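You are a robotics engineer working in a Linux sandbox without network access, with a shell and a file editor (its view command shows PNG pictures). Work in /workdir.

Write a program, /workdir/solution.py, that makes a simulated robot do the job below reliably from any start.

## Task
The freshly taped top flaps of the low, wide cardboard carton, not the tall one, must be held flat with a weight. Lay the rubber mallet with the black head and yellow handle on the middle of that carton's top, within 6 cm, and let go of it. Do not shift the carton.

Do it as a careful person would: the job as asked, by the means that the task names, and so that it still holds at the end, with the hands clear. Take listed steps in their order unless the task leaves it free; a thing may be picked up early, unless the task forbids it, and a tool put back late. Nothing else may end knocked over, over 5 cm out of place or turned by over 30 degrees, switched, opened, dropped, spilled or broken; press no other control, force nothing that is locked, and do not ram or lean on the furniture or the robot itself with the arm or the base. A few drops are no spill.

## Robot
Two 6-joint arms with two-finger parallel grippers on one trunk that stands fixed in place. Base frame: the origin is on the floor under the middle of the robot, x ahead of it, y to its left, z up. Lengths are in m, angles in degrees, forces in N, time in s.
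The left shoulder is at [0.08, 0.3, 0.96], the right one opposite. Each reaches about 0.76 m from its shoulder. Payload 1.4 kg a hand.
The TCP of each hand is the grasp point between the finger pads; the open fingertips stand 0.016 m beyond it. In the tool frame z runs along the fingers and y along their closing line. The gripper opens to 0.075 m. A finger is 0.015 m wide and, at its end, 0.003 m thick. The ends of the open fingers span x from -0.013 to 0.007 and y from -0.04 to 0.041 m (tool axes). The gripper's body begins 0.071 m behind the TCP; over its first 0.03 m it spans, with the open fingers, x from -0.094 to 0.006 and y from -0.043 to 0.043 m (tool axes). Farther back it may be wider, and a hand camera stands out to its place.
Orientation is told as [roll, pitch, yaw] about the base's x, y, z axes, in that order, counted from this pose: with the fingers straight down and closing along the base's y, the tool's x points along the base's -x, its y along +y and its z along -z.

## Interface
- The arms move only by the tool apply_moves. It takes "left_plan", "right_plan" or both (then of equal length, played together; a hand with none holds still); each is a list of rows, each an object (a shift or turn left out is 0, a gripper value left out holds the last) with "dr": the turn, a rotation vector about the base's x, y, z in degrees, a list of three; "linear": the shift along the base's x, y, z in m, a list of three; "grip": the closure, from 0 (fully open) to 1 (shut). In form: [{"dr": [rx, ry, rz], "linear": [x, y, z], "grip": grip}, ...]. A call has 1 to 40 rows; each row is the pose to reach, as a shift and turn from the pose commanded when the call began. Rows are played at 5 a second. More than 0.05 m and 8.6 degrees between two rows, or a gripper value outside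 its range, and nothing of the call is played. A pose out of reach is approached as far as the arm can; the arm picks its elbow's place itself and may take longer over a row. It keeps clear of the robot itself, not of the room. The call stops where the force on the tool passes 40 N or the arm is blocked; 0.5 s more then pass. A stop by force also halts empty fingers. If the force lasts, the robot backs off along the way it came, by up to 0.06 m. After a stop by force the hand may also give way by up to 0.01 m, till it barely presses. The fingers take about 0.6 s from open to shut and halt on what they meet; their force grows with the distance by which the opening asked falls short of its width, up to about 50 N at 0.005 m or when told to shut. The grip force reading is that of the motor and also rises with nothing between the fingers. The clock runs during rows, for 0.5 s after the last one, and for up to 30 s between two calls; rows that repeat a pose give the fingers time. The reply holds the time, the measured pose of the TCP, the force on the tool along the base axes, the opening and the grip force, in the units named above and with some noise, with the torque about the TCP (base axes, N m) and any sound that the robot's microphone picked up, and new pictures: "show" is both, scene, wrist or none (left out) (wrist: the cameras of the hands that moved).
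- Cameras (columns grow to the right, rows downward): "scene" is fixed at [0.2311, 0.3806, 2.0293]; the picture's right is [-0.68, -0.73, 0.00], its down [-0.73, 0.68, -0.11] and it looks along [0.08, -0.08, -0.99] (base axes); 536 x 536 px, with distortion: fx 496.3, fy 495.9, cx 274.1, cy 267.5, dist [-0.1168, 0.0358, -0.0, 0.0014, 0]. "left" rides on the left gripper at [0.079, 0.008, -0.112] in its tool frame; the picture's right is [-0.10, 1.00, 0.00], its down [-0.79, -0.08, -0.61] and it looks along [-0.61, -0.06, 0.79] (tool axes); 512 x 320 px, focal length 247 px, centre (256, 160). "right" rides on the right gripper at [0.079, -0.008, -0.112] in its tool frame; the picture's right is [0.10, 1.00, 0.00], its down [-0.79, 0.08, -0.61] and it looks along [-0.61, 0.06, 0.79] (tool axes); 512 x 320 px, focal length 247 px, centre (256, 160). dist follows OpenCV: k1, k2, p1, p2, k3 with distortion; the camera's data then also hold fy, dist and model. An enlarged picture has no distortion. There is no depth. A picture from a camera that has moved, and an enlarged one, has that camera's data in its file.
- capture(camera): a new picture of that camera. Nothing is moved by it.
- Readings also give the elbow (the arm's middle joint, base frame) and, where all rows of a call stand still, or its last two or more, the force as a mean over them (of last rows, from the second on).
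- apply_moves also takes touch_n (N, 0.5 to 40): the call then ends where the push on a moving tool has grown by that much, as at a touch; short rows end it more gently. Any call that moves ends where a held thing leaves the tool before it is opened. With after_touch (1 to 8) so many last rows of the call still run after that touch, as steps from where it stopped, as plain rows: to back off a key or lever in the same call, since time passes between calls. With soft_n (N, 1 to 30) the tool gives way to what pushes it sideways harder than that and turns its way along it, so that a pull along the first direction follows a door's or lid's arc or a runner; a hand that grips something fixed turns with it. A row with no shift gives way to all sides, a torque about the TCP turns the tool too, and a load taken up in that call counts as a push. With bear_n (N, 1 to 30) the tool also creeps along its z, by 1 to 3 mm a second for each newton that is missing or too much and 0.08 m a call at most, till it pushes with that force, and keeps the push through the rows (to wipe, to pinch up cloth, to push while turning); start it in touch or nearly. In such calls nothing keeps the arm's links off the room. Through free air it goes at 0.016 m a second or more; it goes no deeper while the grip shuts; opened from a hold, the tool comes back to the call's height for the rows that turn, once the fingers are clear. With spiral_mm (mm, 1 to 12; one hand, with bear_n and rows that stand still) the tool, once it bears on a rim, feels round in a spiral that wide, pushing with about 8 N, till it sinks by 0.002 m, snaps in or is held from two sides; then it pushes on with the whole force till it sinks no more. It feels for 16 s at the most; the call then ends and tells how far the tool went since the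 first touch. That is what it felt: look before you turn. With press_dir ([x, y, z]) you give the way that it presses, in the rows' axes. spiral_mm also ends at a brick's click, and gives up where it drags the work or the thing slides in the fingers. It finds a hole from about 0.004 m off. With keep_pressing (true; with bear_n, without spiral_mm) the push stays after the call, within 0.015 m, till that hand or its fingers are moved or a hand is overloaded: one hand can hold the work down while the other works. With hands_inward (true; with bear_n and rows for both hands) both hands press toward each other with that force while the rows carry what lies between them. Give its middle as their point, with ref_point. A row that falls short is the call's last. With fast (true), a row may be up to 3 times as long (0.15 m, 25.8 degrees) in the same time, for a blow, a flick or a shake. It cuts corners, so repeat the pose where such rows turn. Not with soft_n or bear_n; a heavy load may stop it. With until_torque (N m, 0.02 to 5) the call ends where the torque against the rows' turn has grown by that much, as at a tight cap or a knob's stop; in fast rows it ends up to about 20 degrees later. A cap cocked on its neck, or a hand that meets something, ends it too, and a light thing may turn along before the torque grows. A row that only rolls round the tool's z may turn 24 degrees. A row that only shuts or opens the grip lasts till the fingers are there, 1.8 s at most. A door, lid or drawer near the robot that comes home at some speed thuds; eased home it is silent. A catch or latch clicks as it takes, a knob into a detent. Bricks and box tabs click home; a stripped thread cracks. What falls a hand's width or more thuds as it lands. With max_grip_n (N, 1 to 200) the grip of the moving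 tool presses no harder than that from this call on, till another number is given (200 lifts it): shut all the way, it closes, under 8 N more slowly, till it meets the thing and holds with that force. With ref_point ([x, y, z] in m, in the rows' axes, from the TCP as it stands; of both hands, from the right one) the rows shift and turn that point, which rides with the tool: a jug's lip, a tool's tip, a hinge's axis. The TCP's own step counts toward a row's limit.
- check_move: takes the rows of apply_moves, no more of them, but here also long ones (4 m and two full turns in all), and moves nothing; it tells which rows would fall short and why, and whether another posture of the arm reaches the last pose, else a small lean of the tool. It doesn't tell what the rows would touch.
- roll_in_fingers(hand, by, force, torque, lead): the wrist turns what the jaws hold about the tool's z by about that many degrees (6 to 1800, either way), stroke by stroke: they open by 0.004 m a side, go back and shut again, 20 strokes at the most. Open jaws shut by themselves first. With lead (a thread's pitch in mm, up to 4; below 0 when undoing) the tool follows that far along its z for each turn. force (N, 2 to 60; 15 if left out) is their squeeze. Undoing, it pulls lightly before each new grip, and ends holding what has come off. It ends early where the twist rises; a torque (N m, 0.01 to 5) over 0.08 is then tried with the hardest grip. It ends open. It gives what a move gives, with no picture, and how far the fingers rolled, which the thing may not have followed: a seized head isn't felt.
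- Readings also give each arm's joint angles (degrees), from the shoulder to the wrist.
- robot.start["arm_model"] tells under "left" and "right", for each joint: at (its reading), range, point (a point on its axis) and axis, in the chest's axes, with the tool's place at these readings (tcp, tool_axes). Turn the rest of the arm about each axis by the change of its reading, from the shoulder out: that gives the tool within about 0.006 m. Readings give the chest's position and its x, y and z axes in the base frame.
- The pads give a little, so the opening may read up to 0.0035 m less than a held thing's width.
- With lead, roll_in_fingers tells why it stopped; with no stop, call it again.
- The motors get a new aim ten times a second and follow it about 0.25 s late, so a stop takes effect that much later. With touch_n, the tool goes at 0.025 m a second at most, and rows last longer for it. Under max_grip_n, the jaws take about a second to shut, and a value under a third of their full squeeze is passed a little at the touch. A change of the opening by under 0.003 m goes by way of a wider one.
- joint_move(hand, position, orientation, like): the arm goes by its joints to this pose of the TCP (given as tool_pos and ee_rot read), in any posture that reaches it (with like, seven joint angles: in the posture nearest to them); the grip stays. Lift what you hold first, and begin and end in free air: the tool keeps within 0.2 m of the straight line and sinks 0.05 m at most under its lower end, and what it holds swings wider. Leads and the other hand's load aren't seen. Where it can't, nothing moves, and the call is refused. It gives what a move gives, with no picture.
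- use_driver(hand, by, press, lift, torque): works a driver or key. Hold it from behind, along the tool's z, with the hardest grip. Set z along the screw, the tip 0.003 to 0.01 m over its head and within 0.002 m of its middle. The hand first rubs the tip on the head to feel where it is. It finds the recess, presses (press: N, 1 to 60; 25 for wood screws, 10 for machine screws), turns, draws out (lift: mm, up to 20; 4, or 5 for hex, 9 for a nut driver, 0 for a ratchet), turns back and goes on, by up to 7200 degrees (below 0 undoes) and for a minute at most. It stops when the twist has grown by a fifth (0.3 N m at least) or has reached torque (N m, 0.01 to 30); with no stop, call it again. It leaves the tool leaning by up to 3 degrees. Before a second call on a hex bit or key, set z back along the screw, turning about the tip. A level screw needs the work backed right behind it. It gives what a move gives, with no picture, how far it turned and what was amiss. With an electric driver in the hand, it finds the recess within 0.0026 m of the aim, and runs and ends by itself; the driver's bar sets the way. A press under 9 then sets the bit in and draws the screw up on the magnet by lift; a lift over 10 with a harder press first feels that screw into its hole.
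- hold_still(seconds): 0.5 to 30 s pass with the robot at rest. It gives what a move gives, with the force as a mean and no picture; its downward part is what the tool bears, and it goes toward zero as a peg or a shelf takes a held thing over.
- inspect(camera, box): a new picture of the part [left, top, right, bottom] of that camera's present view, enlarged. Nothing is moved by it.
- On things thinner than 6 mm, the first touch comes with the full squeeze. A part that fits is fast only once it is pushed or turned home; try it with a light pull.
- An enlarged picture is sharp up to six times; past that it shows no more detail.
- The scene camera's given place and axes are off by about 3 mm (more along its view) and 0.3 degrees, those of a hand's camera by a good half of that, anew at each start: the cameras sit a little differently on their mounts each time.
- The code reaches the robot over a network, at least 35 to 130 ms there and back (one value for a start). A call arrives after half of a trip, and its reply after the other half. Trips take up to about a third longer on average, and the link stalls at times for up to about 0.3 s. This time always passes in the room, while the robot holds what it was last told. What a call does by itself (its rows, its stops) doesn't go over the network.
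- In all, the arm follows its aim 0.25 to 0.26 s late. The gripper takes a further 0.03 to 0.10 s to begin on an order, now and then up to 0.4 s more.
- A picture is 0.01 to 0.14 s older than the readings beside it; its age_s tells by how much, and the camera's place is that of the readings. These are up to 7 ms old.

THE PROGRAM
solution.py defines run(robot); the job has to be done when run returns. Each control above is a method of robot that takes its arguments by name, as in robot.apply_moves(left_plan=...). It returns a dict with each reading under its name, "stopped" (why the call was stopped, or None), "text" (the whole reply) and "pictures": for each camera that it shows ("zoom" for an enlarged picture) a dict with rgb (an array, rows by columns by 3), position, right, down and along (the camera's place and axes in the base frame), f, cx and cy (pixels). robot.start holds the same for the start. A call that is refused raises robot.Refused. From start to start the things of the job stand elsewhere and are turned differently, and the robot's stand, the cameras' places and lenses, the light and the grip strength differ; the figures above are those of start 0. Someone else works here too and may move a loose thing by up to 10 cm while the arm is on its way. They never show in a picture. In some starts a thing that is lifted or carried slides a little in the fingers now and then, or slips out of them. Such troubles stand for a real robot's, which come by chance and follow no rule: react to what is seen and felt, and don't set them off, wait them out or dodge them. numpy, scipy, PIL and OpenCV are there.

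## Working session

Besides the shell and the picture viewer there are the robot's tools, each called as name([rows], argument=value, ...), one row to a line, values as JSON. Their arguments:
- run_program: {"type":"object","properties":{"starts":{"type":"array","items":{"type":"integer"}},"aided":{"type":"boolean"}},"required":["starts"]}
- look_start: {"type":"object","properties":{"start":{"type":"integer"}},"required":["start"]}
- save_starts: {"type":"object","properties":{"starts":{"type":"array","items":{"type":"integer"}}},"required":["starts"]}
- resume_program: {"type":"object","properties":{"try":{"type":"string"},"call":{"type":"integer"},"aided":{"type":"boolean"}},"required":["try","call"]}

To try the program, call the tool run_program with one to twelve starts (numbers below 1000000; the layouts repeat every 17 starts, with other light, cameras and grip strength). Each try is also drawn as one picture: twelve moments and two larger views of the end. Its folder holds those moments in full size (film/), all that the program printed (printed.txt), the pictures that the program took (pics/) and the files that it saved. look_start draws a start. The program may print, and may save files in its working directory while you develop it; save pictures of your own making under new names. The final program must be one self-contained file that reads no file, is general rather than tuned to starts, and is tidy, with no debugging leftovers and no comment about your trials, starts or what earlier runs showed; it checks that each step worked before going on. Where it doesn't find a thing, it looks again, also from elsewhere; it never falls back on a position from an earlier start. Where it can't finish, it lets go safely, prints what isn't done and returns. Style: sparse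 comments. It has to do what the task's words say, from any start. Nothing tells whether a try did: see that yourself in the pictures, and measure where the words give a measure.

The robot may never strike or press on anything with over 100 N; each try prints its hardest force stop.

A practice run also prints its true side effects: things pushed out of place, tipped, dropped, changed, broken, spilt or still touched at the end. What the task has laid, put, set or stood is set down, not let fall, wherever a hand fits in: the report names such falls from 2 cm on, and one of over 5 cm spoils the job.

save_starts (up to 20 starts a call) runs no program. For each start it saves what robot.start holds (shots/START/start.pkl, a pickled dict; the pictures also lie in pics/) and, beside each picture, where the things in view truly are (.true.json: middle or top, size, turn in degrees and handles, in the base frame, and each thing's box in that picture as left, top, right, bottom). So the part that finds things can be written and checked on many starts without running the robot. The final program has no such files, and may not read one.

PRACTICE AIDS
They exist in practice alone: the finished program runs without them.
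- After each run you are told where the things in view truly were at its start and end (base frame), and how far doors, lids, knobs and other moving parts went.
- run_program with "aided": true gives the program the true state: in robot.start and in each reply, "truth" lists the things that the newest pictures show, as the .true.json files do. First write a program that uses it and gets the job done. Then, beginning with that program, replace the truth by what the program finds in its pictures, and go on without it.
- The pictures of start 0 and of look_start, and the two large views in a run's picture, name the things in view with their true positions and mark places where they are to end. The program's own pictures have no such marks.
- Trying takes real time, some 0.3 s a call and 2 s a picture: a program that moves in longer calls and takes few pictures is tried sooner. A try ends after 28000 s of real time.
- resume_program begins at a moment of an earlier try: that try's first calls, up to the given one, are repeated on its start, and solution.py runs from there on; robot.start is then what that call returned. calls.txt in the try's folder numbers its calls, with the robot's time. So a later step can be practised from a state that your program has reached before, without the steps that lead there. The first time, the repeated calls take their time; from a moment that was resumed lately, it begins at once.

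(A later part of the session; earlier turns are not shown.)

```bash
cd /workdir; ls; ls runs | tail; wc -l src/*.py; cat dev/build.sh; cat dev/lg.sh
```

```text
__pycache__
dev
m0.png
m1.png
m2.png
pics
runs
shots
solution.py
src
src_old1
start0
v.png
012_start10
012_start2
013_start11
013_start16
013_start7
013_start9
014_start0
014_start11
014_start13
014_start9
   87 src/a_head.py
  354 src/b_vision.py
  103 src/c_robot.py
  228 src/d_plan.py
  136 src/e_move.py
  228 src/f_job.py
 1136 total
cd /workdir
if [ "$1" = final ]; then cat src/*.py | grep -v 'LOG(' > solution.py; else cat src/*.py dev/debug.py > solution.py; fi
python3 -m py_compile solution.py && wc -l solution.py
# usage: lg.sh run from to
sed -n "${2:-1},${3:-\$}p" /workdir/runs/$1/log.txt | sed -e 's/  */ /g' -e 's/\[ /[/g' -e 's/ \]/]/g' -e 's/; the commanded pose is now the measured one//' -e 's/hand out of reach, approached as far as the arm can/OOR/' -e 's/ G [0-9.]*//' | cut -c1-${4:-210}
```

```bash
cd /workdir; cat src/a_head.py src/b_vision.py
```

```text
"""Lay the rubber mallet on the middle of the low carton's top.

Poses are 4 x 4 matrices in the base frame. The mallet's frame lies on the surface that it
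rests on, under its middle, with x toward the head. The carton's frame is its top's middle.
"""
from types import SimpleNamespace

import cv2
import numpy as np
from scipy import ndimage, optimize
from scipy.spatial.transform import Rotation

CARTON = np.array([0.38, 0.30, 0.137])
HEAD = np.array([0.131, 0.0, 0.029])
HEAD_RADIUS, HEAD_HALF = 0.029, 0.0505
SHAFT_RADIUS, SHAFT_THIN, GRIP_RADIUS = 0.0115, 0.0095, 0.016
SHAFT_FROM, SHAFT_TO, TAIL = -0.059, 0.102, -0.16
BALANCE, WEIGHT = 0.097, 6.5
SLOPE = 0.061
TABLE = 0.59
CLUTTER = 0.07
CELL = 0.005
UP = np.array([0.0, 0.0, 1.0])


# ---------------------------------------------------------------- geometry

def unit(v):
    return v / np.maximum(np.linalg.norm(v, axis=-1, keepdims=True), 1e-9)


def frame(place=(0.0, 0.0, 0.0), turn=(0.0, 0.0, 0.0)):
    place, turn = np.broadcast_arrays(np.asarray(place, float), np.asarray(turn, float))
    pose = np.zeros(place.shape[:-1] + (4, 4))
    spin = Rotation.from_rotvec(turn.reshape(-1, 3).copy()).as_matrix()
    pose[..., :3, :3] = spin.reshape(place.shape[:-1] + (3, 3))
    pose[..., :3, 3], pose[..., 3, 3] = place, 1.0
    return pose


def carry(pose, points):
    return points @ np.swapaxes(pose[..., :3, :3], -1, -2) + pose[..., None, :3, 3]


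def spot(pose, point):
    return pose[..., :3, :3] @ np.asarray(point, float) + pose[..., :3, 3]


def moved(pose, shift=(0.0, 0.0, 0.0), turn=(0.0, 0.0, 0.0), pivot=None):
    pivot = pose[..., :3, 3] if pivot is None else pivot
    return frame(pivot + np.asarray(shift), turn) @ frame(-pivot) @ pose


def difference(start, end):
    spin = end[..., :3, :3] @ np.swapaxes(start[..., :3, :3], -1, -2)
    return end[..., :3, 3] - start[..., :3, 3], Rotation.from_matrix(spin).as_rotvec()


def heading(pose):
    return np.arctan2(pose[..., 1, 0], pose[..., 0, 0])


def on_handle(s):
    s = np.asarray(s, float)
    return np.stack([s, 0 * s, HEAD[2] + SLOPE * (s - HEAD[0])], -1)


def on_end(sign):
    """The mallet's frame, from the surface, when its head stands on one of its faces."""
    return (frame([HEAD[0], 0, 0.0535], [0, -0.136, 0]) @ frame(turn=[sign * np.pi / 2, 0, 0])
            @ frame(turn=[0, SLOPE, 0]) @ frame(-HEAD))


def lies_flat(mallet):
    return mallet[2, 2] > 0.7


def box_gap(pose, points, half):
    out = np.abs((points - pose[:3, 3]) @ pose[:3, :3]) - half
    x, y, z = out[..., 0], out[..., 1], out[..., 2]
    outside = np.sqrt(np.maximum(x, 0) ** 2 + np.maximum(y, 0) ** 2 + np.maximum(z, 0) ** 2)
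    return outside + np.minimum(np.maximum(np.maximum(x, y), z), 0)


def grid(*axes):
    return np.stack(np.meshgrid(*axes, indexing="ij"), -1).reshape(-1, len(axes))


# ---------------------------------------------------------------- vision

class View:
    """A picture with its camera and its colour maps."""

    def __init__(self, picture, white=None):
        self.data = picture
        self.place = np.asarray(picture["position"], float)
        self.axes = np.array([picture["right"], picture["down"], picture["along"]], float)
        self.rgb = cv2.GaussianBlur(np.asarray(picture["rgb"], np.float32), (0, 0), 0.7)
        self.size = np.array(self.rgb.shape[1::-1])
        log = np.log(self.rgb + 8)
        if white is None:
            flat = log.reshape(-1, 3)[::7]
            light = flat.sum(1)
            flat = flat[light >= np.percentile(light, 40)]
            tint = flat[:, 0] - flat[:, 2]
            white = np.median(flat[tint <= np.percentile(tint, 60)], 0)
        self.white = white
        r, g, b = np.moveaxis(log - white, -1, 0)
        self.yellow, self.red, self.olive = 2 * g - r - b, r - g, g - b
        self.light = (r + g + b) / 3

    def project(self, points):
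        local = (points - self.place) @ self.axes.T
        depth = np.maximum(local[..., 2], 0.01)
        x, y = local[..., 0] / depth, local[..., 1] / depth
        if self.data.get("dist") is not None:
            k1, k2, p1, p2, k3 = self.data["dist"]
            r = np.minimum(x * x + y * y, 1.5)
            gain = 1 + r * (k1 + r * (k2 + r * k3))
            x, y = (x * gain + 2 * p1 * x * y + p2 * (r + 2 * x * x),
                    y * gain + 2 * p2 * x * y + p1 * (r + 2 * y * y))
        f = self.data["f"]
        return np.stack([self.data["cx"] - 0.5 + f * x,
                         self.data["cy"] - 0.5 + self.data.get("fy", f) * y], -1)

    def holds(self, pixels, border=1):
        return ((pixels >= border) & (pixels <= self.size - 1 - border)).all(-1)

    def read(self, image, pixels):
        flat = np.clip(pixels, -9, 9999).reshape(-1, pixels.shape[-2], 2).astype(np.float32)
        values = cv2.remap(image.astype(np.float32), flat, None, cv2.INTER_LINEAR)
        return values.reshape(pixels.shape[:-1])

    def at(self, image, points):
        return self.read(image, self.project(points))

    def paint(self, parts, grow=0):
        """The mask of the convex hulls of these point sets."""
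        mask = np.zeros(self.light.shape, np.uint8)
        for part in parts:
            pixels = np.clip(self.project(part), -3000, 3000).round().astype(np.int32)
            cv2.fillConvexPoly(mask, cv2.convexHull(pixels), 1)
        return cv2.dilate(mask, np.ones((2 * grow + 1,) * 2, np.uint8))


def ramp(values, low, high):
    return np.clip((values - low) / (high - low), 0, 1)


def level_grid(height, cell):
    x, y = np.meshgrid(np.arange(0.0, 1.2, cell), np.arange(-1.0, 1.0, cell))
    return np.stack([x, y, np.full_like(x, height)], -1)


def look_up(chart, points):
    column = np.clip(points[..., 0] / CELL + 0.5, 0, chart.shape[1] - 1).astype(int)
    row = np.clip((points[..., 1] + 1.0) / CELL + 0.5, 0, chart.shape[0] - 1).astype(int)
    return chart[row, column]


def match(view, images, template, height, cell, radius, angles, count):
    """The best level poses of a template (one weight map an image) at this height."""
    ground = level_grid(height, cell)
    planes = [view.at(image, ground) for image in images]
    steps = np.arange(-round(radius / cell), round(radius / cell) + 1) * cell
    x, y = np.meshgrid(steps, steps)
    scores = []
    for a in angles:
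        weights = template(x * np.cos(a) + y * np.sin(a), y * np.cos(a) - x * np.sin(a))
        scores.append(sum(cv2.filter2D(p, -1, w.astype(np.float32), borderType=cv2.BORDER_CONSTANT)
                          for p, w in zip(planes, weights)))
    best, which = np.max(scores, 0), np.argmax(scores, 0)
    found = []
    for _ in range(count):
        index = np.unravel_index(best.argmax(), best.shape)
        found.append((float(best[index]), frame(ground[index], UP * angles[which[index]])))
        best[np.linalg.norm(ground - ground[index], axis=-1) < radius / 3] = -9
    return found


def share(region):
    return region / max(region.sum(), 1)


def find_edges(view, image, pixels, normals, reach):
    """How far along each normal the image falls most steeply, and by how much."""
    steps = np.arange(-reach - 1.5, reach + 1.6, 0.5)
    profile = view.read(image, pixels[:, None] + steps[:, None] * normals[:, None])
    fall, steps = profile[:, :-4] - profile[:, 4:], steps[2:-2]
    k = (fall * (1 - 0.4 * (steps / reach) ** 2))[:, 1:-1].argmax(1) + 1
    a, b, c = (fall[np.arange(len(k)), k + i] for i in (-1, 0, 1))
    fine = np.clip((a - c) / np.minimum(a - 2 * b + c, -1e-6) / 4, -0.25, 0.25)
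    return steps[k] + fine, b


def outline(view, pose, part, count):
    """Points round a convex part's silhouette, with their pixels and outward normals."""
    pixels = view.project(carry(pose, part))
    a = cv2.convexHull(pixels.astype(np.float32), returnPoints=False)[:, 0]
    b = np.roll(a, -1)
    ends = np.cumsum(np.linalg.norm(pixels[b] - pixels[a], axis=1))
    marks = np.linspace(0, ends[-1], count, endpoint=False)
    k = np.searchsorted(ends, marks, "right")
    t = (ends[k] - marks) / np.diff(ends, prepend=0)[k]
    points = part[b[k]] + t[:, None] * (part[a[k]] - part[b[k]])
    normals = unit(pixels[b[k]] - pixels[a[k]])[:, ::-1] * [1, -1]
    return points, view.project(carry(pose, points)), normals


def fit_pose(view, pose, measure, prior, pivot, sigma, reaches):
    """Fit a model's edges to the picture; sigma is the prior's spread in shift and turn."""
    sigma = np.asarray(sigma, float)
    change = frame(-pivot) @ pose @ np.linalg.inv(prior) @ frame(pivot)
    state = np.concatenate(difference(np.eye(4), change))

    def posed(v):
        return moved(prior, v[..., :3], v[..., 3:], pivot)

    miss, spread = np.zeros(0), sigma
    for reach in reaches:
        points, normals, offsets, weights = measure(posed(state), reach)
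        if len(points) < 10:
            break
        goal = (view.project(carry(posed(state), points)) * normals).sum(-1) + offsets
        for _ in range(4):
            trials = state + np.vstack([np.zeros(6), 1e-4 * np.eye(6)])
            along = (view.project(carry(posed(trials), points)) * normals).sum(-1)
            miss, slope = goal - along[0], (along[1:] - along[0]).T / 1e-4
            trust = weights / (1 + (miss / max(reach / 3, 0.8)) ** 2) ** 2 / 4
            normal = slope.T @ (slope * trust[:, None]) + np.diag(sigma ** -2)
            state = state + np.linalg.solve(normal, slope.T @ (trust * miss) - state / sigma ** 2)
        spread = np.sqrt(np.diag(np.linalg.inv(normal)))
        miss = np.where(weights > 0.3, np.abs(miss), 9.0)
    return posed(state), miss, spread


def mallet_parts():
    ring = np.linspace(0, 2 * np.pi, 24, endpoint=False)
    c, s = np.cos(ring), np.sin(ring)

    def tube(*stations):
        return np.vstack([on_handle(x) + np.stack([0 * c, wide * c, high * s], -1) for x, wide, high in stations])

    head = np.vstack([HEAD + np.stack([r * c, 0 * c + y * side, r * s], -1) for side in (1, -1)
                      for y, r in ((0.02, HEAD_RADIUS), (0.046, 0.0275), (HEAD_HALF, 0.025))])
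    shaft = tube((SHAFT_FROM, SHAFT_RADIUS, SHAFT_THIN), (SHAFT_TO, SHAFT_RADIUS, SHAFT_THIN))
    grip = tube((-0.144, GRIP_RADIUS, GRIP_RADIUS), (-0.088, GRIP_RADIUS, GRIP_RADIUS), (SHAFT_FROM, 0.012, 0.012))
    return head, shaft, grip


def head_gap(points):
    d = points - HEAD
    out = np.hypot(d[..., 0], d[..., 2]) - HEAD_RADIUS, np.abs(d[..., 1]) - HEAD_HALF
    return np.hypot(*np.maximum(out, 0)) + np.minimum(np.maximum(*out), 0)


def handle_gap(points):
    s = np.clip(points[..., 0], TAIL + GRIP_RADIUS, SHAFT_TO)
    radius = np.interp(s, [-0.088, -0.03], [GRIP_RADIUS, SHAFT_RADIUS])
    return np.linalg.norm(points - on_handle(s), axis=-1) - radius


def behind(view, pose, points, gap):
    eye = spot(np.linalg.inv(pose), view.place)
    rays = unit(eye - points)[:, None] * np.arange(0.004, 0.2, 0.004)[:, None]
    return (gap(points[:, None] + rays) < -0.001).any(1)


def mallet_edges(view, pose, reach, hidden):
    """Outline points of the mallet, their normals, and the edges that lie beside them."""
    found = []
    grey = view.rgb.mean(-1)
    images = -np.sqrt(grey + 4), 0.5 * (view.yellow + view.olive), -np.sqrt(grey + 4)
    others = handle_gap, head_gap, head_gap
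    for part, image, other, firm in zip(mallet_parts(), images, others, (1.2, 0.3, 1.2)):
        points, pixels, normals = outline(view, pose, part, 90)
        keep = view.holds(pixels, reach + 3) & ~behind(view, pose, points, other)
        keep &= (points[:, 0] > -0.14) & ((other(points) > 0.002) | (other is head_gap))
        keep &= view.read(hidden, pixels) < 0.1
        if keep.any():
            offsets, fall = find_edges(view, image, pixels[keep], normals[keep], reach)
            found.append((points[keep], normals[keep], offsets, ramp(fall, 0.2 * firm, firm)))
    return [np.concatenate(x) for x in zip(*found)] or [np.zeros(0)] * 4


def mallet_likeness(view, poses, hidden):
    """For each pose: how yellow its shaft is against the sides, and how dark its head."""
    stations = on_handle(np.linspace(SHAFT_FROM + 0.006, SHAFT_TO - 0.006, 24))
    head = HEAD + grid([-0.014, 0.014], [-0.038, -0.02, 0.02, 0.038], [-0.012, 0.012])
    stations = stations[~behind(view, poses[0], stations + UP * 0.004, head_gap)]
    shaft = carry(poses, stations)
    side = unit(np.cross(poses[:, None, :3, 0], shaft - view.place))

    def mean(image, points, unseen):
        if not points.size:
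            return np.full(len(poses), unseen)
        pixels = view.project(points)
        seen = view.holds(pixels) & (view.read(hidden, pixels) < 0.5)
        return ((view.read(image, pixels) * seen).sum(1) + 2 * unseen) / (seen.sum(1) + 2)

    yellow = ramp(view.yellow, 0.33, 0.55)
    inner = mean(yellow, np.concatenate([shaft + k * side for k in (-0.006, 0, 0.006)], 1), 0.65)
    outer = mean(yellow, np.concatenate([shaft + k * side for k in (-0.019, 0.019)], 1), 0.0)
    return inner - outer, mean(ramp(-view.light, 0.35, 0.8), carry(poses, head), 0.6)


def fit_mallet(view, guess, prior, pivot, sigma, reaches, hidden=None):
    hidden = np.zeros_like(view.light) if hidden is None else hidden
    pose, miss, _ = fit_pose(view, guess, lambda p, r: mallet_edges(view, p, r, hidden),
                             prior, pivot, sigma, reaches)
    shaft, head = mallet_likeness(view, pose[None], hidden)
    agree = float((miss < 1.5).sum() / max(len(miss), 40))
    return SimpleNamespace(pose=pose, agree=agree, yellow=shaft[0], dark=head[0])


def mallet_template(s, t):
    t = np.abs(t)
    along = (s > SHAFT_FROM) & (s < SHAFT_TO)
    head = (np.abs(s - HEAD[0]) < 0.024) & (t < 0.045)
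    grip = (s > -0.14) & (s < SHAFT_FROM) & (t < 0.012)
    beside = (s > TAIL) & (s < SHAFT_TO - 0.01) & (t > 0.022) & (t < 0.045)
    yellow = share(along & (t < 0.01)) - share(along & beside) - 0.5 * share(head | grip)
    return yellow, 0.3 * share(head) + 0.15 * share(grip) - 0.15 * share(beside)


def find_mallet(view, carton):
    """The mallet's pose on the table or on the carton, with its head lying or standing."""
    images = ramp(view.yellow, 0.35, 0.6), ramp(-view.light, 0.5, 0.9)
    reverse = moved(frame(), turn=UP * np.pi, pivot=on_handle((SHAFT_FROM + SHAFT_TO) / 2))
    fits = []
    for height in (carton[2, 3] - CARTON[2], carton[2, 3]):
        for score, place in match(view, images, mallet_template, height + HEAD[2], 0.006, 0.18,
                                  np.radians(np.arange(0, 360, 6)), 2):
            place = moved(place, -UP * HEAD[2])
            over = box_gap(carton, spot(place, [BALANCE, 0, 0]), [*CARTON[:2] / 2, 9]) < 0
            if score > 0.4 and over == (height == carton[2, 3]):
                fits += [fit_mallet(view, guess, guess, guess[:3, 3], [0.05, 0.05, 0.005, 1e-3, 1e-3, 0.2],
                                    (7, 5, 3, 2, 2)) for guess in (place, place @ on_end(1), place @ reverse @ on_end(1))]
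    fits = [fit for fit in fits if fit.yellow > 0.5 and fit.dark > 0.55 and fit.agree > 0.42]
    return max(fits, key=lambda fit: fit.agree).pose if fits else None


def hand_mask(view, tool, opening):
    parts = [grid([-0.094, 0.006], [-0.05, 0.05], [-0.071])]
    for balls in np.split(finger_balls(opening, 2), 2):
        corners = balls[:, None, :3] + balls[:, None, 3:] * grid([-1, 1], [-1, 1], [0])
        parts.append(corners.reshape(-1, 3))
    return view.paint([carry(tool, part) for part in parts], 4)


def track_mallet(view, prior, tool, opening, span):
    """The mallet's pose as a hand's camera sees it, sought within span of where it is expected."""
    hidden = hand_mask(view, tool, opening)
    steps = np.linspace(-span, span, 9)
    offsets = grid(steps, steps, steps[2:7:2] * 0.7, [0.0], [0.0], [-0.08, 0.0, 0.08])
    offsets = offsets[np.argsort(np.abs(offsets).sum(1))]
    shifts, pivot = carry(frame(turn=UP * heading(prior)), offsets[:, :3]), tool[:3, 3]
    trials = moved(prior, shifts, offsets[:, 3:], pivot)
    shaft, head = mallet_likeness(view, trials, hidden)
    rim, _, normals = outline(view, prior, mallet_parts()[0], 40)
    inner, outer = (view.project(carry(trials, rim) + k * normals @ view.axes[:2]) for k in (-0.005, 0.005))
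    contrast = ramp(view.read(view.light, outer) - view.read(view.light, inner), 0.1, 0.6)
    contrast = (contrast * view.holds(inner) * view.holds(outer) * (view.read(hidden, inner) < 0.5)).mean(1)
    scores = shaft + head + 1.5 * contrast - 4 * np.linalg.norm(shifts, axis=1) - abs(offsets[:, 5])
    fit = fit_mallet(view, trials[scores.argmax()], prior, pivot, [span / 2] * 3 + [0.07] * 3,
                     (16, 10, 6, 4, 3, 2), hidden)
    LOG("sight", prior, fit, tool)
    return fit.pose if fit.yellow > 0.45 and fit.dark > 0.45 and fit.agree > 0.35 else None


def carton_corners(grow=0.0):
    half = CARTON[:2] / 2 + grow
    return grid([-half[0], half[0]], [-half[1], half[1]], [-CARTON[2], 0.0])


def carton_edges(view, pose, reach):
    points, pixels, normals = outline(view, pose, carton_corners(), 200)
    offsets, fall = find_edges(view, np.minimum(view.red, 0.3), pixels, normals, reach)
    edge = pixels + offsets[:, None] * normals
    keep = view.holds(edge, 4) & (view.read(view.red, edge + 4 * normals) < 0.12)
    keep &= view.read(view.light, edge + 4 * normals) > -1.3
    return points, normals, offsets, keep * ramp(fall, 0.03, 0.1)


def fit_carton(view, guess, lift):
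    pose, miss, spread = fit_pose(view, guess, lambda p, r: carton_edges(view, p, r), guess,
                                  guess[:3, 3], [0.05, 0.05, lift, 1e-3, 1e-3, 0.2], (22, 14, 8, 4, 2))
    top = carry(pose, grid(np.linspace(-0.17, 0.17, 14), np.linspace(-0.13, 0.13, 10), [0.0]))
    filled = (view.at(view.red, top) > 0.04).mean()
    agree = (miss < 1.2).mean()
    sure = agree > 0.4 and filled > 0.5 and spread[:2].max() < 0.004
    return SimpleNamespace(pose=pose, sure=sure, agree=agree)


def carton_template(s, t):
    s, t = np.abs(s), np.abs(t)
    top = (s < CARTON[0] / 2) & (t < CARTON[1] / 2)
    rim = (s < CARTON[0] / 2 + 0.03) & (t < CARTON[1] / 2 + 0.03) & ~top
    tape = top & (s < 0.02)
    return share(top & (s > 0.03)) - 0.5 * share(rim) - 0.3 * share(tape),


def find_carton(view, height, lift=0.05):
    """The pose of the carton whose top has the low one's size at about this height."""
    card = (view.red > 0.09) & (view.yellow < 0.35) & (view.olive > 0.22) & (view.light > -1.2)
    if card.sum() < 500:
        return None
    top = np.percentile(view.light[card], 70)
    tone = np.median(view.red[card & (view.light > top - 0.15)])
    image = ramp(view.red, 0.6 * tone, 0.85 * tone) * ramp(view.light, top - 0.4, top - 0.2) * card
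    fits = [fit_carton(view, pose, lift) for score, pose in match(
        view, [image], carton_template, height, 0.008, 0.29, np.radians(np.arange(0, 180, 3)), 3)
        if score > 0.3]
    fits = [f for f in fits if f.sure and abs(f.pose[2, 3] - height) < 0.06]
    return max(fits, key=lambda f: f.agree).pose if fits else None


def survey_table(view, height, hidden):
    """The table's pose, and a chart of the distance to the other things that lie on it."""
    yellow = cv2.GaussianBlur(view.yellow, (0, 0), 1.5)
    bare = (yellow > 0.025) & (view.red < 0.06) & (view.light > -0.8) & (hidden == 0)
    if bare.sum() < 1000:
        return None
    tone = np.median(view.light[bare])
    evidence = 2 * ramp(yellow, 0.0, 0.035) * (view.red < 0.06) * (view.light > tone - 0.45) - 1
    evidence = evidence * (hidden == 0)

    def square(s, t):
        return share(np.maximum(np.abs(s), np.abs(t)) < TABLE / 2),

    (score, pose), = match(view, [evidence], square, height, 0.01, 0.43, np.radians(np.arange(0, 90, 1.5)), 1)
    if score < 0.1:
        return None
    ground = level_grid(height + CLUTTER / 2, CELL)
    other = (view.at(view.light, ground) < tone - 0.65) | (view.at(view.olive, ground) < -0.15)
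    rays = ground - view.place
    beneath = ground + rays * (height - ground[..., 2:]) / rays[..., 2:]
    other &= (box_gap(pose, beneath, [TABLE / 2, TABLE / 2, 1]) < -0.012) & (view.at(hidden, ground) < 0.1)
    other = ndimage.binary_opening(ndimage.binary_closing(other), np.ones((3, 3)))
    apart = ndimage.distance_transform_edt(~other) * CELL if other.any() else np.ones(other.shape)
    return SimpleNamespace(pose=pose, apart=apart)
```

```bash
cd /workdir; cat src/c_robot.py src/d_plan.py
```

```text
# ---------------------------------------------------------------- the robot's shape

# Joints: azimuth, upper arm's rise, elbow's bend, wrist's pitch, swing and roll.
LOW = np.radians([-100, -20, 15, -60, -78, -114])
HIGH = np.radians([100, 150, 150, 99, 78, 114])
EASE = np.radians([15, 10, 15, 10, 25, 12])
STOPS = np.radians([[-140, -26, 6, -72, -86, -117], [140, 175, 159, 101, 86, 117]])
GIVE = np.radians([0.6, 0.58, 0.45, 3.6, 3.3, 4.0])  # for each N m
STICK = np.radians([0.2, 0.6, 0.5, 0.5, 0.5, 0.3])


class Arm:
    """The kinematics of one arm."""

    def __init__(self, start, side):
        model, chest = start["arm_model"][side], np.array(start["chest position"])
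        points, axes = np.array(model["point"]) + chest, np.array(model["axis"])
        self.side, self.outward = side, np.sign(points[0, 1])
        self.base = np.append(points[0, :2], points[1, 2])
        self.offset, self.upper, self.lower = (
            np.linalg.norm(v) for v in (points[1] - self.base, points[3] - points[1], points[4] - points[3]))
        self.wrist = abs((points[5] - points[4]) @ np.cross(axes[4], axes[5]))
        hub = points[5] - axes[5] * ((points[5] - points[4]) @ axes[5])
        self.tcp = np.array(model["tool_axes"]) @ (np.array(model["tcp"]) + chest - hub)

    def joints(self, pose):
        hub = spot(pose, -self.tcp) - self.base
        azimuth = np.arctan2(hub[..., 1], hub[..., 0])
        plane = np.swapaxes(frame(turn=azimuth[..., None] * UP)[..., :3, :3], -1, -2) @ pose[..., :3, :3]
        x, z = plane[..., 0], plane[..., 2]
        swing, slope = np.arcsin(np.clip(z[..., 1], -1, 1)), np.arctan2(z[..., 2], z[..., 0])
        out = np.hypot(hub[..., 0], hub[..., 1]) - self.offset - self.wrist * np.cos(slope)
        high = hub[..., 2] - self.wrist * np.sin(slope)
        a, b = self.upper, self.lower
        bend = np.arccos(np.clip((out ** 2 + high ** 2 - a * a - b * b) / (2 * a * b), -1, np.cos(0.15)))
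        rise = np.arctan2(high, out) + np.arctan2(b * np.sin(bend), a + b * np.cos(bend))
        level = np.stack([np.sin(slope), 0 * slope, -np.cos(slope)], -1)
        roll = np.arctan2((x * np.cross(z, level)).sum(-1), (x * level).sum(-1))
        return np.stack([azimuth, rise, bend, rise - bend - slope, swing, roll], -1)

    def forward(self, joints):
        """The tool's pose, and balls (centre, radius) that fill the arm's links."""
        azimuth, rise, bend, pitch, swing, roll = np.moveaxis(joints, -1, 0)[..., None]
        out = np.concatenate([np.cos(azimuth), np.sin(azimuth), 0 * azimuth], -1)

        def along(angle):
            return out * np.cos(angle) + UP * np.sin(angle)

        slope = rise - bend - pitch
        shoulder = self.base + self.offset * out
        elbow = shoulder + self.upper * along(rise)
        wrist = elbow + self.lower * along(rise - bend)
        hub = wrist + self.wrist * along(slope)
        z = along(slope) * np.cos(swing) + np.cross(UP, out) * np.sin(swing)
        level = along(slope - np.pi / 2)
        x = level * np.cos(roll) + np.cross(z, level) * np.sin(roll)
        pose = frame(hub)
        pose[..., :3, :3] = np.stack([x, np.cross(z, x), z], -1)
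        pose[..., :3, 3] = spot(pose, self.tcp)
        chain = [shoulder + t * (elbow - shoulder) for t in (0.35, 0.55, 0.8)]
        chain += [elbow + t * (wrist - elbow) for t in (0, 0.25, 0.5, 0.75, 1)]
        chain += [hub, hub - 0.06 * level]
        return pose, np.concatenate([np.stack(chain, -2), np.full(hub.shape[:-1] + (10, 1), 0.042)], -1)

    def sag(self, joints, weight):
        """How far the joints give under a weight at the fingers."""
        heights = self.forward(joints[..., None, :] + 1e-3 * np.eye(7, 6))[0][..., 2, 3]
        return GIVE * weight * (heights[..., :6] - heights[..., 6:]) / 1e-3


def strain(joints):
    """Nothing in the middle of the joints' ranges, one at a limit, infinite beyond it."""
    near = np.maximum(1 - np.minimum(joints - LOW, HIGH - joints) / EASE, 0)
    return np.where((near > 1).any(-1), np.inf, (near ** 2).sum(-1))


def finger_balls(opening, across=3):
    stations = [(0.0145, -0.007, 0.0015), (0.001, -0.018, 0.0045), (-0.019, -0.037, 0.0085),
                (-0.036, -0.06, 0.0125), (-0.058, -0.089, 0.017)]
    return np.array([(x, side * (opening / 2 + r), z, r) for side in (1, -1) for z, edge, r in stations
                     for x in np.linspace(edge + r, 0.007 - r, across)])


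def palm_balls():
    body = [(x, y, -0.088, 0.018) for x in (-0.078, -0.044, -0.01) for y in (-0.028, 0.028)]
    return np.array(body + [(-0.044, 0, -0.125, 0.032), (0.02, 0, -0.122, 0.008),
                            (0.052, 0, -0.122, 0.008), (0.088, 0, -0.122, 0.018)])


def hand_balls(opening):
    return np.vstack([finger_balls(opening, 2), palm_balls()])


def mallet_balls():
    head = [(*(HEAD + [0, y, 0]), HEAD_RADIUS) for y in (-0.03, 0, 0.03)]
    return np.array(head + [(*on_handle(s), 0.014) for s in np.linspace(TAIL + 0.012, 0.08, 8)])


def placed(pose, balls):
    centres = carry(pose, balls[..., :3])
    return np.concatenate([centres, np.broadcast_to(balls[..., 3:], centres.shape[:-1] + (1,))], -1)


# ---------------------------------------------------------------- planning

STANDOFF, LIFT, NARROW, DETOUR = 0.08, 0.055, 0.031, 2.5


class Room:
    """What stands round the robot."""

    def __init__(self, carton, table, mallet, parked):
        self.carton, self.table, self.mallet, self.parked = carton, table, mallet, parked
        self.floor = carton[2, 3] - CARTON[2]

    def on_carton(self, mallet):
        return mallet[..., 2, 3] > self.floor + CARTON[2] / 2

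    def carton_gap(self, points):
        return box_gap(moved(self.carton, -UP * CARTON[2]), points, CARTON * [0.5, 0.5, 1])

    def clutter_gap(self, points):
        return np.hypot(look_up(self.table.apart, points), np.maximum(points[..., 2] - self.floor - CLUTTER, 0))

    def robot_gap(self, points, arm):
        gap = np.minimum(box_gap(frame([0.055, 0, 0.865]), points, [0.125, 0.42, 0.03]),
                         np.hypot(points[..., 0], points[..., 1]) - 0.06)
        for other, joints in self.parked.items():
            if other is not arm:
                plane = frame(other.base, UP * joints[0]) @ frame([0.1, 0, 0.15])
                gap = np.minimum(gap, box_gap(plane, points, [0.25, 0.08, 0.2]))
        return gap

    def void(self, points):
        """How far these points lie beside both the table and the carton."""
        return np.minimum(box_gap(self.table.pose, points, [TABLE / 2, TABLE / 2, 9]),
                          box_gap(self.carton, points, [*CARTON[:2] / 2, 9]))


def make_grasp(lean, tilt, flip):
    """A grasp of the shaft in the mallet's frame: leant round the shaft and tilted along it."""
    axis, side = unit(np.array([1.0, 0.0, SLOPE])), np.array([0.0, 1.0, 0.0])
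    inward = side * np.sin(lean) - np.cross(axis, side) * np.cos(lean)
    z, y = inward * np.cos(tilt) + axis * np.sin(tilt), flip * np.cross(inward, axis)
    pose = frame()
    pose[:3, :3] = np.stack([np.cross(y, z), y, z], 1)
    opening = np.interp(abs(lean), [0.1, 0.45, 0.8], [0.066, 0.048, 0.04])
    past = (carry(pose, finger_balls(opening)[:, :3]) @ inward).max() + 0.0015

    def depth(width, centre):
        tips = placed(pose, finger_balls(width))
        sink = (tips[:, 2] - tips[:, 3]).min() - pose[2, 3]
        return min(past + (centre[2] + sink - 0.001) / -inward[2], 0.024)

    for step in np.arange(0.008, 0.045, 0.002):
        centre = on_handle(BALANCE - step)
        first, last = depth(opening, centre), depth(NARROW, centre)
        pose[:3, 3] = centre + inward * (last - past)
        fingers = placed(pose, np.vstack([finger_balls(opening, 6), finger_balls(NARROW, 6)]))
        palm = placed(pose, palm_balls())
        play = (head_gap(fingers[:, :3]) - fingers[:, 3]).min()
        room = (np.min([palm[:, 2], head_gap(palm[:, :3]), handle_gap(palm[:, :3])], 0) - palm[:, 3]).min()
        if play > 0.007 and room > 0.011 and first > 0.004:
            cost = (step / 0.014) ** 2 + 2 * lean ** 2 + 0.5 * ramp(-room, -0.03, -0.011)
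            return SimpleNamespace(pose=pose, opening=opening, lean=lean, cost=cost, inward=inward,
                                   early=frame(inward * (first - last)) @ pose)
    return None


def all_grasps():
    found = [make_grasp(sign * lean, tilt, flip) for flip in (1, -1) for sign in (1, -1)
             for lean in np.radians([0, 12, 24, 34, 44, 54]) if lean or sign > 0
             for tilt in np.radians([-40, -28, -18, -9, 0, 9, 18, 28, 40])]
    return [grasp for grasp in found if grasp]


def lookout(tool):
    """Where the hand waits, back from this pose and above all that lies there."""
    rise = np.maximum(CLUTTER + STANDOFF * tool[..., 2, 2], 0)
    return frame(rise[..., None] * UP) @ tool @ frame(-UP * STANDOFF)


def hover(room, arm, tool):
    """Joint angles a little above this pose. Over the carton the shoulder lifts, which costs no reach."""
    swung = arm.joints(tool) + [0, LIFT / 0.65, 0, 0, 0, 0]
    return np.where(room.on_carton(tool)[..., None], swung, arm.joints(moved(tool, UP * LIFT)))


def visit_cost(room, arm, grasp, mallets):
    """How awkward it is to take up or lay down the mallet at each of these poses."""
    tool = mallets @ grasp.pose
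    joints = np.stack([arm.joints(tool), arm.joints(lookout(tool)), hover(room, arm, tool)])
    cost = strain(joints).max(0) + 9 * ramp(np.ptp(joints, axis=0).max(-1), 0.9, 1.1)
    able = np.isfinite(cost)
    if able.any():
        tool, links = arm.forward(joints[:2, able])
        hand = placed(tool, hand_balls(grasp.opening))
        balls = np.concatenate([hand, links], -2)
        may_touch = 0.04 * (np.arange(balls.shape[-2]) < len(finger_balls(0, 2)))
        gap = np.min([room.carton_gap(balls[..., :3]) + room.on_carton(mallets[able])[:, None] * may_touch,
                      balls[..., 2] - room.floor + 0.02 + may_touch, room.clutter_gap(balls[..., :3])], 0)
        gap = (gap - balls[..., 3]).min((0, 2))
        gap = np.minimum(gap, (room.robot_gap(hand[..., :3], arm) - hand[..., 3]).min((0, 2)) - 0.01)
        cost[able] += np.where(gap > 0.006, 3 * ramp(-gap, -0.035, -0.006) ** 2, np.inf)
    return cost


def edge_margin(surface, half, mallets, feet):
    return -box_gap(surface, carry(mallets, np.array(feet)), [*half, 9]).max(-1)


def carton_spots(room, arm, grasp):
    """Poses for laying the mallet on the carton, and their costs.

    Both its middle and its point of balance should be near the carton's middle. Where the
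    reach is short, the head comes down a little rolled, on one rim.
    """
    middle = room.carton[:3, 3]
    turns, along, nearer = grid(np.radians(np.arange(0, 360, 4)), [0, 0.015, 0.03], [0, 0.012, 0.024, 0.034]).T
    toward = unit((arm.base - middle) * [1, 1, 0])
    spots = frame(middle + nearer[:, None] * toward, turns[:, None] * UP) @ frame(along[:, None] * [-1, 0, 0])
    centre, balance = (np.linalg.norm(spot(spots, [s, 0, 0]) - middle, axis=-1) for s in (0, BALANCE))
    costs = (np.maximum(centre - 0.025, 0) / 0.008) ** 2 + 2 * ramp(balance, 0.055, 0.095)
    rim = np.array([HEAD[0], -0.046 * np.sign(grasp.lean), 0])
    found = []
    for roll in [r for r in np.radians([0, 10, 20]) if r == 0 or 0.7 < abs(grasp.lean) + r < 1.13]:
        edge = edge_margin(room.carton, CARTON[:2] / 2, spots, [HEAD, rim if roll else HEAD])
        rolled = moved(frame(), turn=unit(rim - [TAIL, 0, 0]) * roll * np.sign(grasp.lean), pivot=rim)
        keep = (edge > 0.022) & (centre < 0.04)
        found.append((spots[keep] @ rolled, (costs + 2 * ramp(-edge, -0.045, -0.022) + 8 * roll)[keep]))
    spots, costs = (np.concatenate(x) for x in zip(*found))
    return spots, costs + visit_cost(room, arm, grasp, spots)


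def table_spots(room):
    steps = np.arange(-0.24, 0.241, 0.03)
    places = carry(room.table.pose, grid(steps, steps, [room.floor - room.table.pose[2, 3]]))
    spots = frame(places[:, None], np.radians(np.arange(0, 360, 12))[:, None] * UP).reshape(-1, 4, 4)
    balls = placed(spots, mallet_balls())
    gap = (np.minimum(room.carton_gap(balls[..., :3]), room.clutter_gap(balls[..., :3])) - balls[..., 3]).min(1)
    edge = edge_margin(room.table.pose, [TABLE / 2] * 2, spots,
                       [[HEAD[0], 0.02, 0], [HEAD[0], -0.02, 0], [-0.09, 0, 0]])
    keep = (gap > 0.025) & (edge > 0.035)
    return spots[keep], ramp(-gap[keep], -0.05, -0.025) + ramp(-edge[keep], -0.07, -0.035)


def distrust(arm, grasp, failed):
    """The cost of being like the grasps that have failed."""
    angles = [np.linalg.norm(difference(grasp.pose, plan.grasp.pose)[1]) for plan in failed if plan.arm is arm]
    return sum(2 * np.exp(-(angle / 0.3) ** 2) for angle in angles)


def choose(room, arms, grasps, failed):
    """The next transfer: to the carton, or first to a spot from which a better grasp is had."""
    pairs = [(arm, grasp) for arm in arms for grasp in grasps]
    own = np.array([grasp.cost + distrust(arm, grasp, failed) for arm, grasp in pairs])
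    twin = room.mallet if lies_flat(room.mallet) else room.mallet @ np.linalg.inv(on_end(1)) @ on_end(-1)
    mallets = np.array([room.mallet, twin])
    takes = np.array([visit_cost(room, *pair, mallets) for pair in pairs])
    take = takes.min(1)
    finals = [carton_spots(room, *pair) for pair in pairs]
    lay = np.array([costs.min() for _, costs in finals])
    best = (own + take + lay).argmin()
    cost, goal = (own + take + lay)[best], finals[best][0][finals[best][1].argmin()]
    if cost > (own + take).min() + (own + lay).min() + DETOUR:
        spots, cramped = table_spots(room)

        def via(costs):
            order = np.argsort(costs)[:50]
            return order, np.array([costs[k] + visit_cost(room, *pairs[k], spots) for k in order])

        (order, first), (_, second) = via(own + take), via(own + lay)
        total = first + second.min(0) + cramped + DETOUR
        if total.min(initial=np.inf) < cost:
            k, j = np.unravel_index(total.argmin(), total.shape)
            best, cost, goal = order[k], total[k, j], spots[j]
    if not np.isfinite(cost):
        return None
    LOG("plan", *pairs[best], goal, cost)
    return SimpleNamespace(arm=pairs[best][0], grasp=pairs[best][1], mallet=mallets[takes[best].argmin()], goal=goal)


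def route(room, arm, start, end, opening, load=None):
    """Joint angles along a way that keeps clear. The load is the mallet's pose in the tool's frame."""
    own, margin = hand_balls(opening), 0.055 if load is None else 0.065
    if load is not None:
        own = np.vstack([own, placed(load, mallet_balls())])

    def gaps(tool, links):
        balls = np.concatenate([placed(tool, own), links], -2)
        points = balls[..., :3]
        gap = np.min([points[..., 2] - room.floor, room.carton_gap(points), room.clutter_gap(points)], 0)
        gap[..., :len(own)] = np.minimum(gap[..., :len(own)], room.robot_gap(points[..., :len(own), :], arm))
        if load is None and room.mallet is not None:
            local = carry(np.linalg.inv(room.mallet), points)
            gap = np.min([gap, head_gap(local), handle_gap(local)], 0)
        return gap - balls[..., 3]

    def trouble(joints):
        tool, links = arm.forward(joints)
        cost = 6 * (np.maximum(margin - gaps(tool, links), 0) ** 2).sum(-1)
        cost += 5e-4 * strain(np.clip(joints, LOW + 1e-4, HIGH - 1e-4))
        if load is not None:
            mallet = tool @ load
            weight = spot(mallet, on_handle(BALANCE))
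            cost += 0.01 * (1 - mallet[..., 2, 2]) + 0.004 * (weight[..., 2] - room.floor)
            cost += 0.5 * np.maximum(room.void(weight) + 0.06, 0) ** 2
        return cost

    def total(flat):
        inner = flat.reshape(-1, 6)
        strides = np.diff(np.vstack([start, inner, end]), axis=0)
        pull = strides * np.array([0.5, 0.5, 0.35, 0.25, 0.2, 0.15]) ** 2
        costs = trouble(inner + np.vstack([np.zeros(6), 2e-3 * np.eye(6), -2e-3 * np.eye(6)])[:, None])
        slope = (costs[1:7] - costs[7:]).T / 4e-3 - 2 * np.diff(pull, axis=0)
        return 100 * ((pull * strides).sum() + costs[0].sum()), 100 * slope.ravel()

    t = np.linspace(0, 1, 18)[1:-1, None]
    bounds = list(zip(np.tile(LOW + 0.02, len(t)), np.tile(HIGH - 0.02, len(t))))
    ends = gaps(*arm.forward(np.array([start, end]))).min()
    for arch in (0.3, 0.7):
        guess = start + t * (end - start) + np.sin(np.pi * t) ** 0.5 * arch * np.array([0, 1, 0.3, 0.5, 0, 0])
        inner = optimize.minimize(total, np.clip(guess, LOW + 0.02, HIGH - 0.02).ravel(), jac=True,
                                  method="L-BFGS-B", bounds=bounds, options={"maxiter": 60}).x
        way = np.vstack([start, inner.reshape(-1, 6), end])
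        way = np.vstack([np.linspace(a, b, 6, endpoint=False) for a, b in zip(way, way[1:])] + [end])
        if gaps(*arm.forward(way)).min() > min(0.015, ends - 0.004):
            return way
    return None
```

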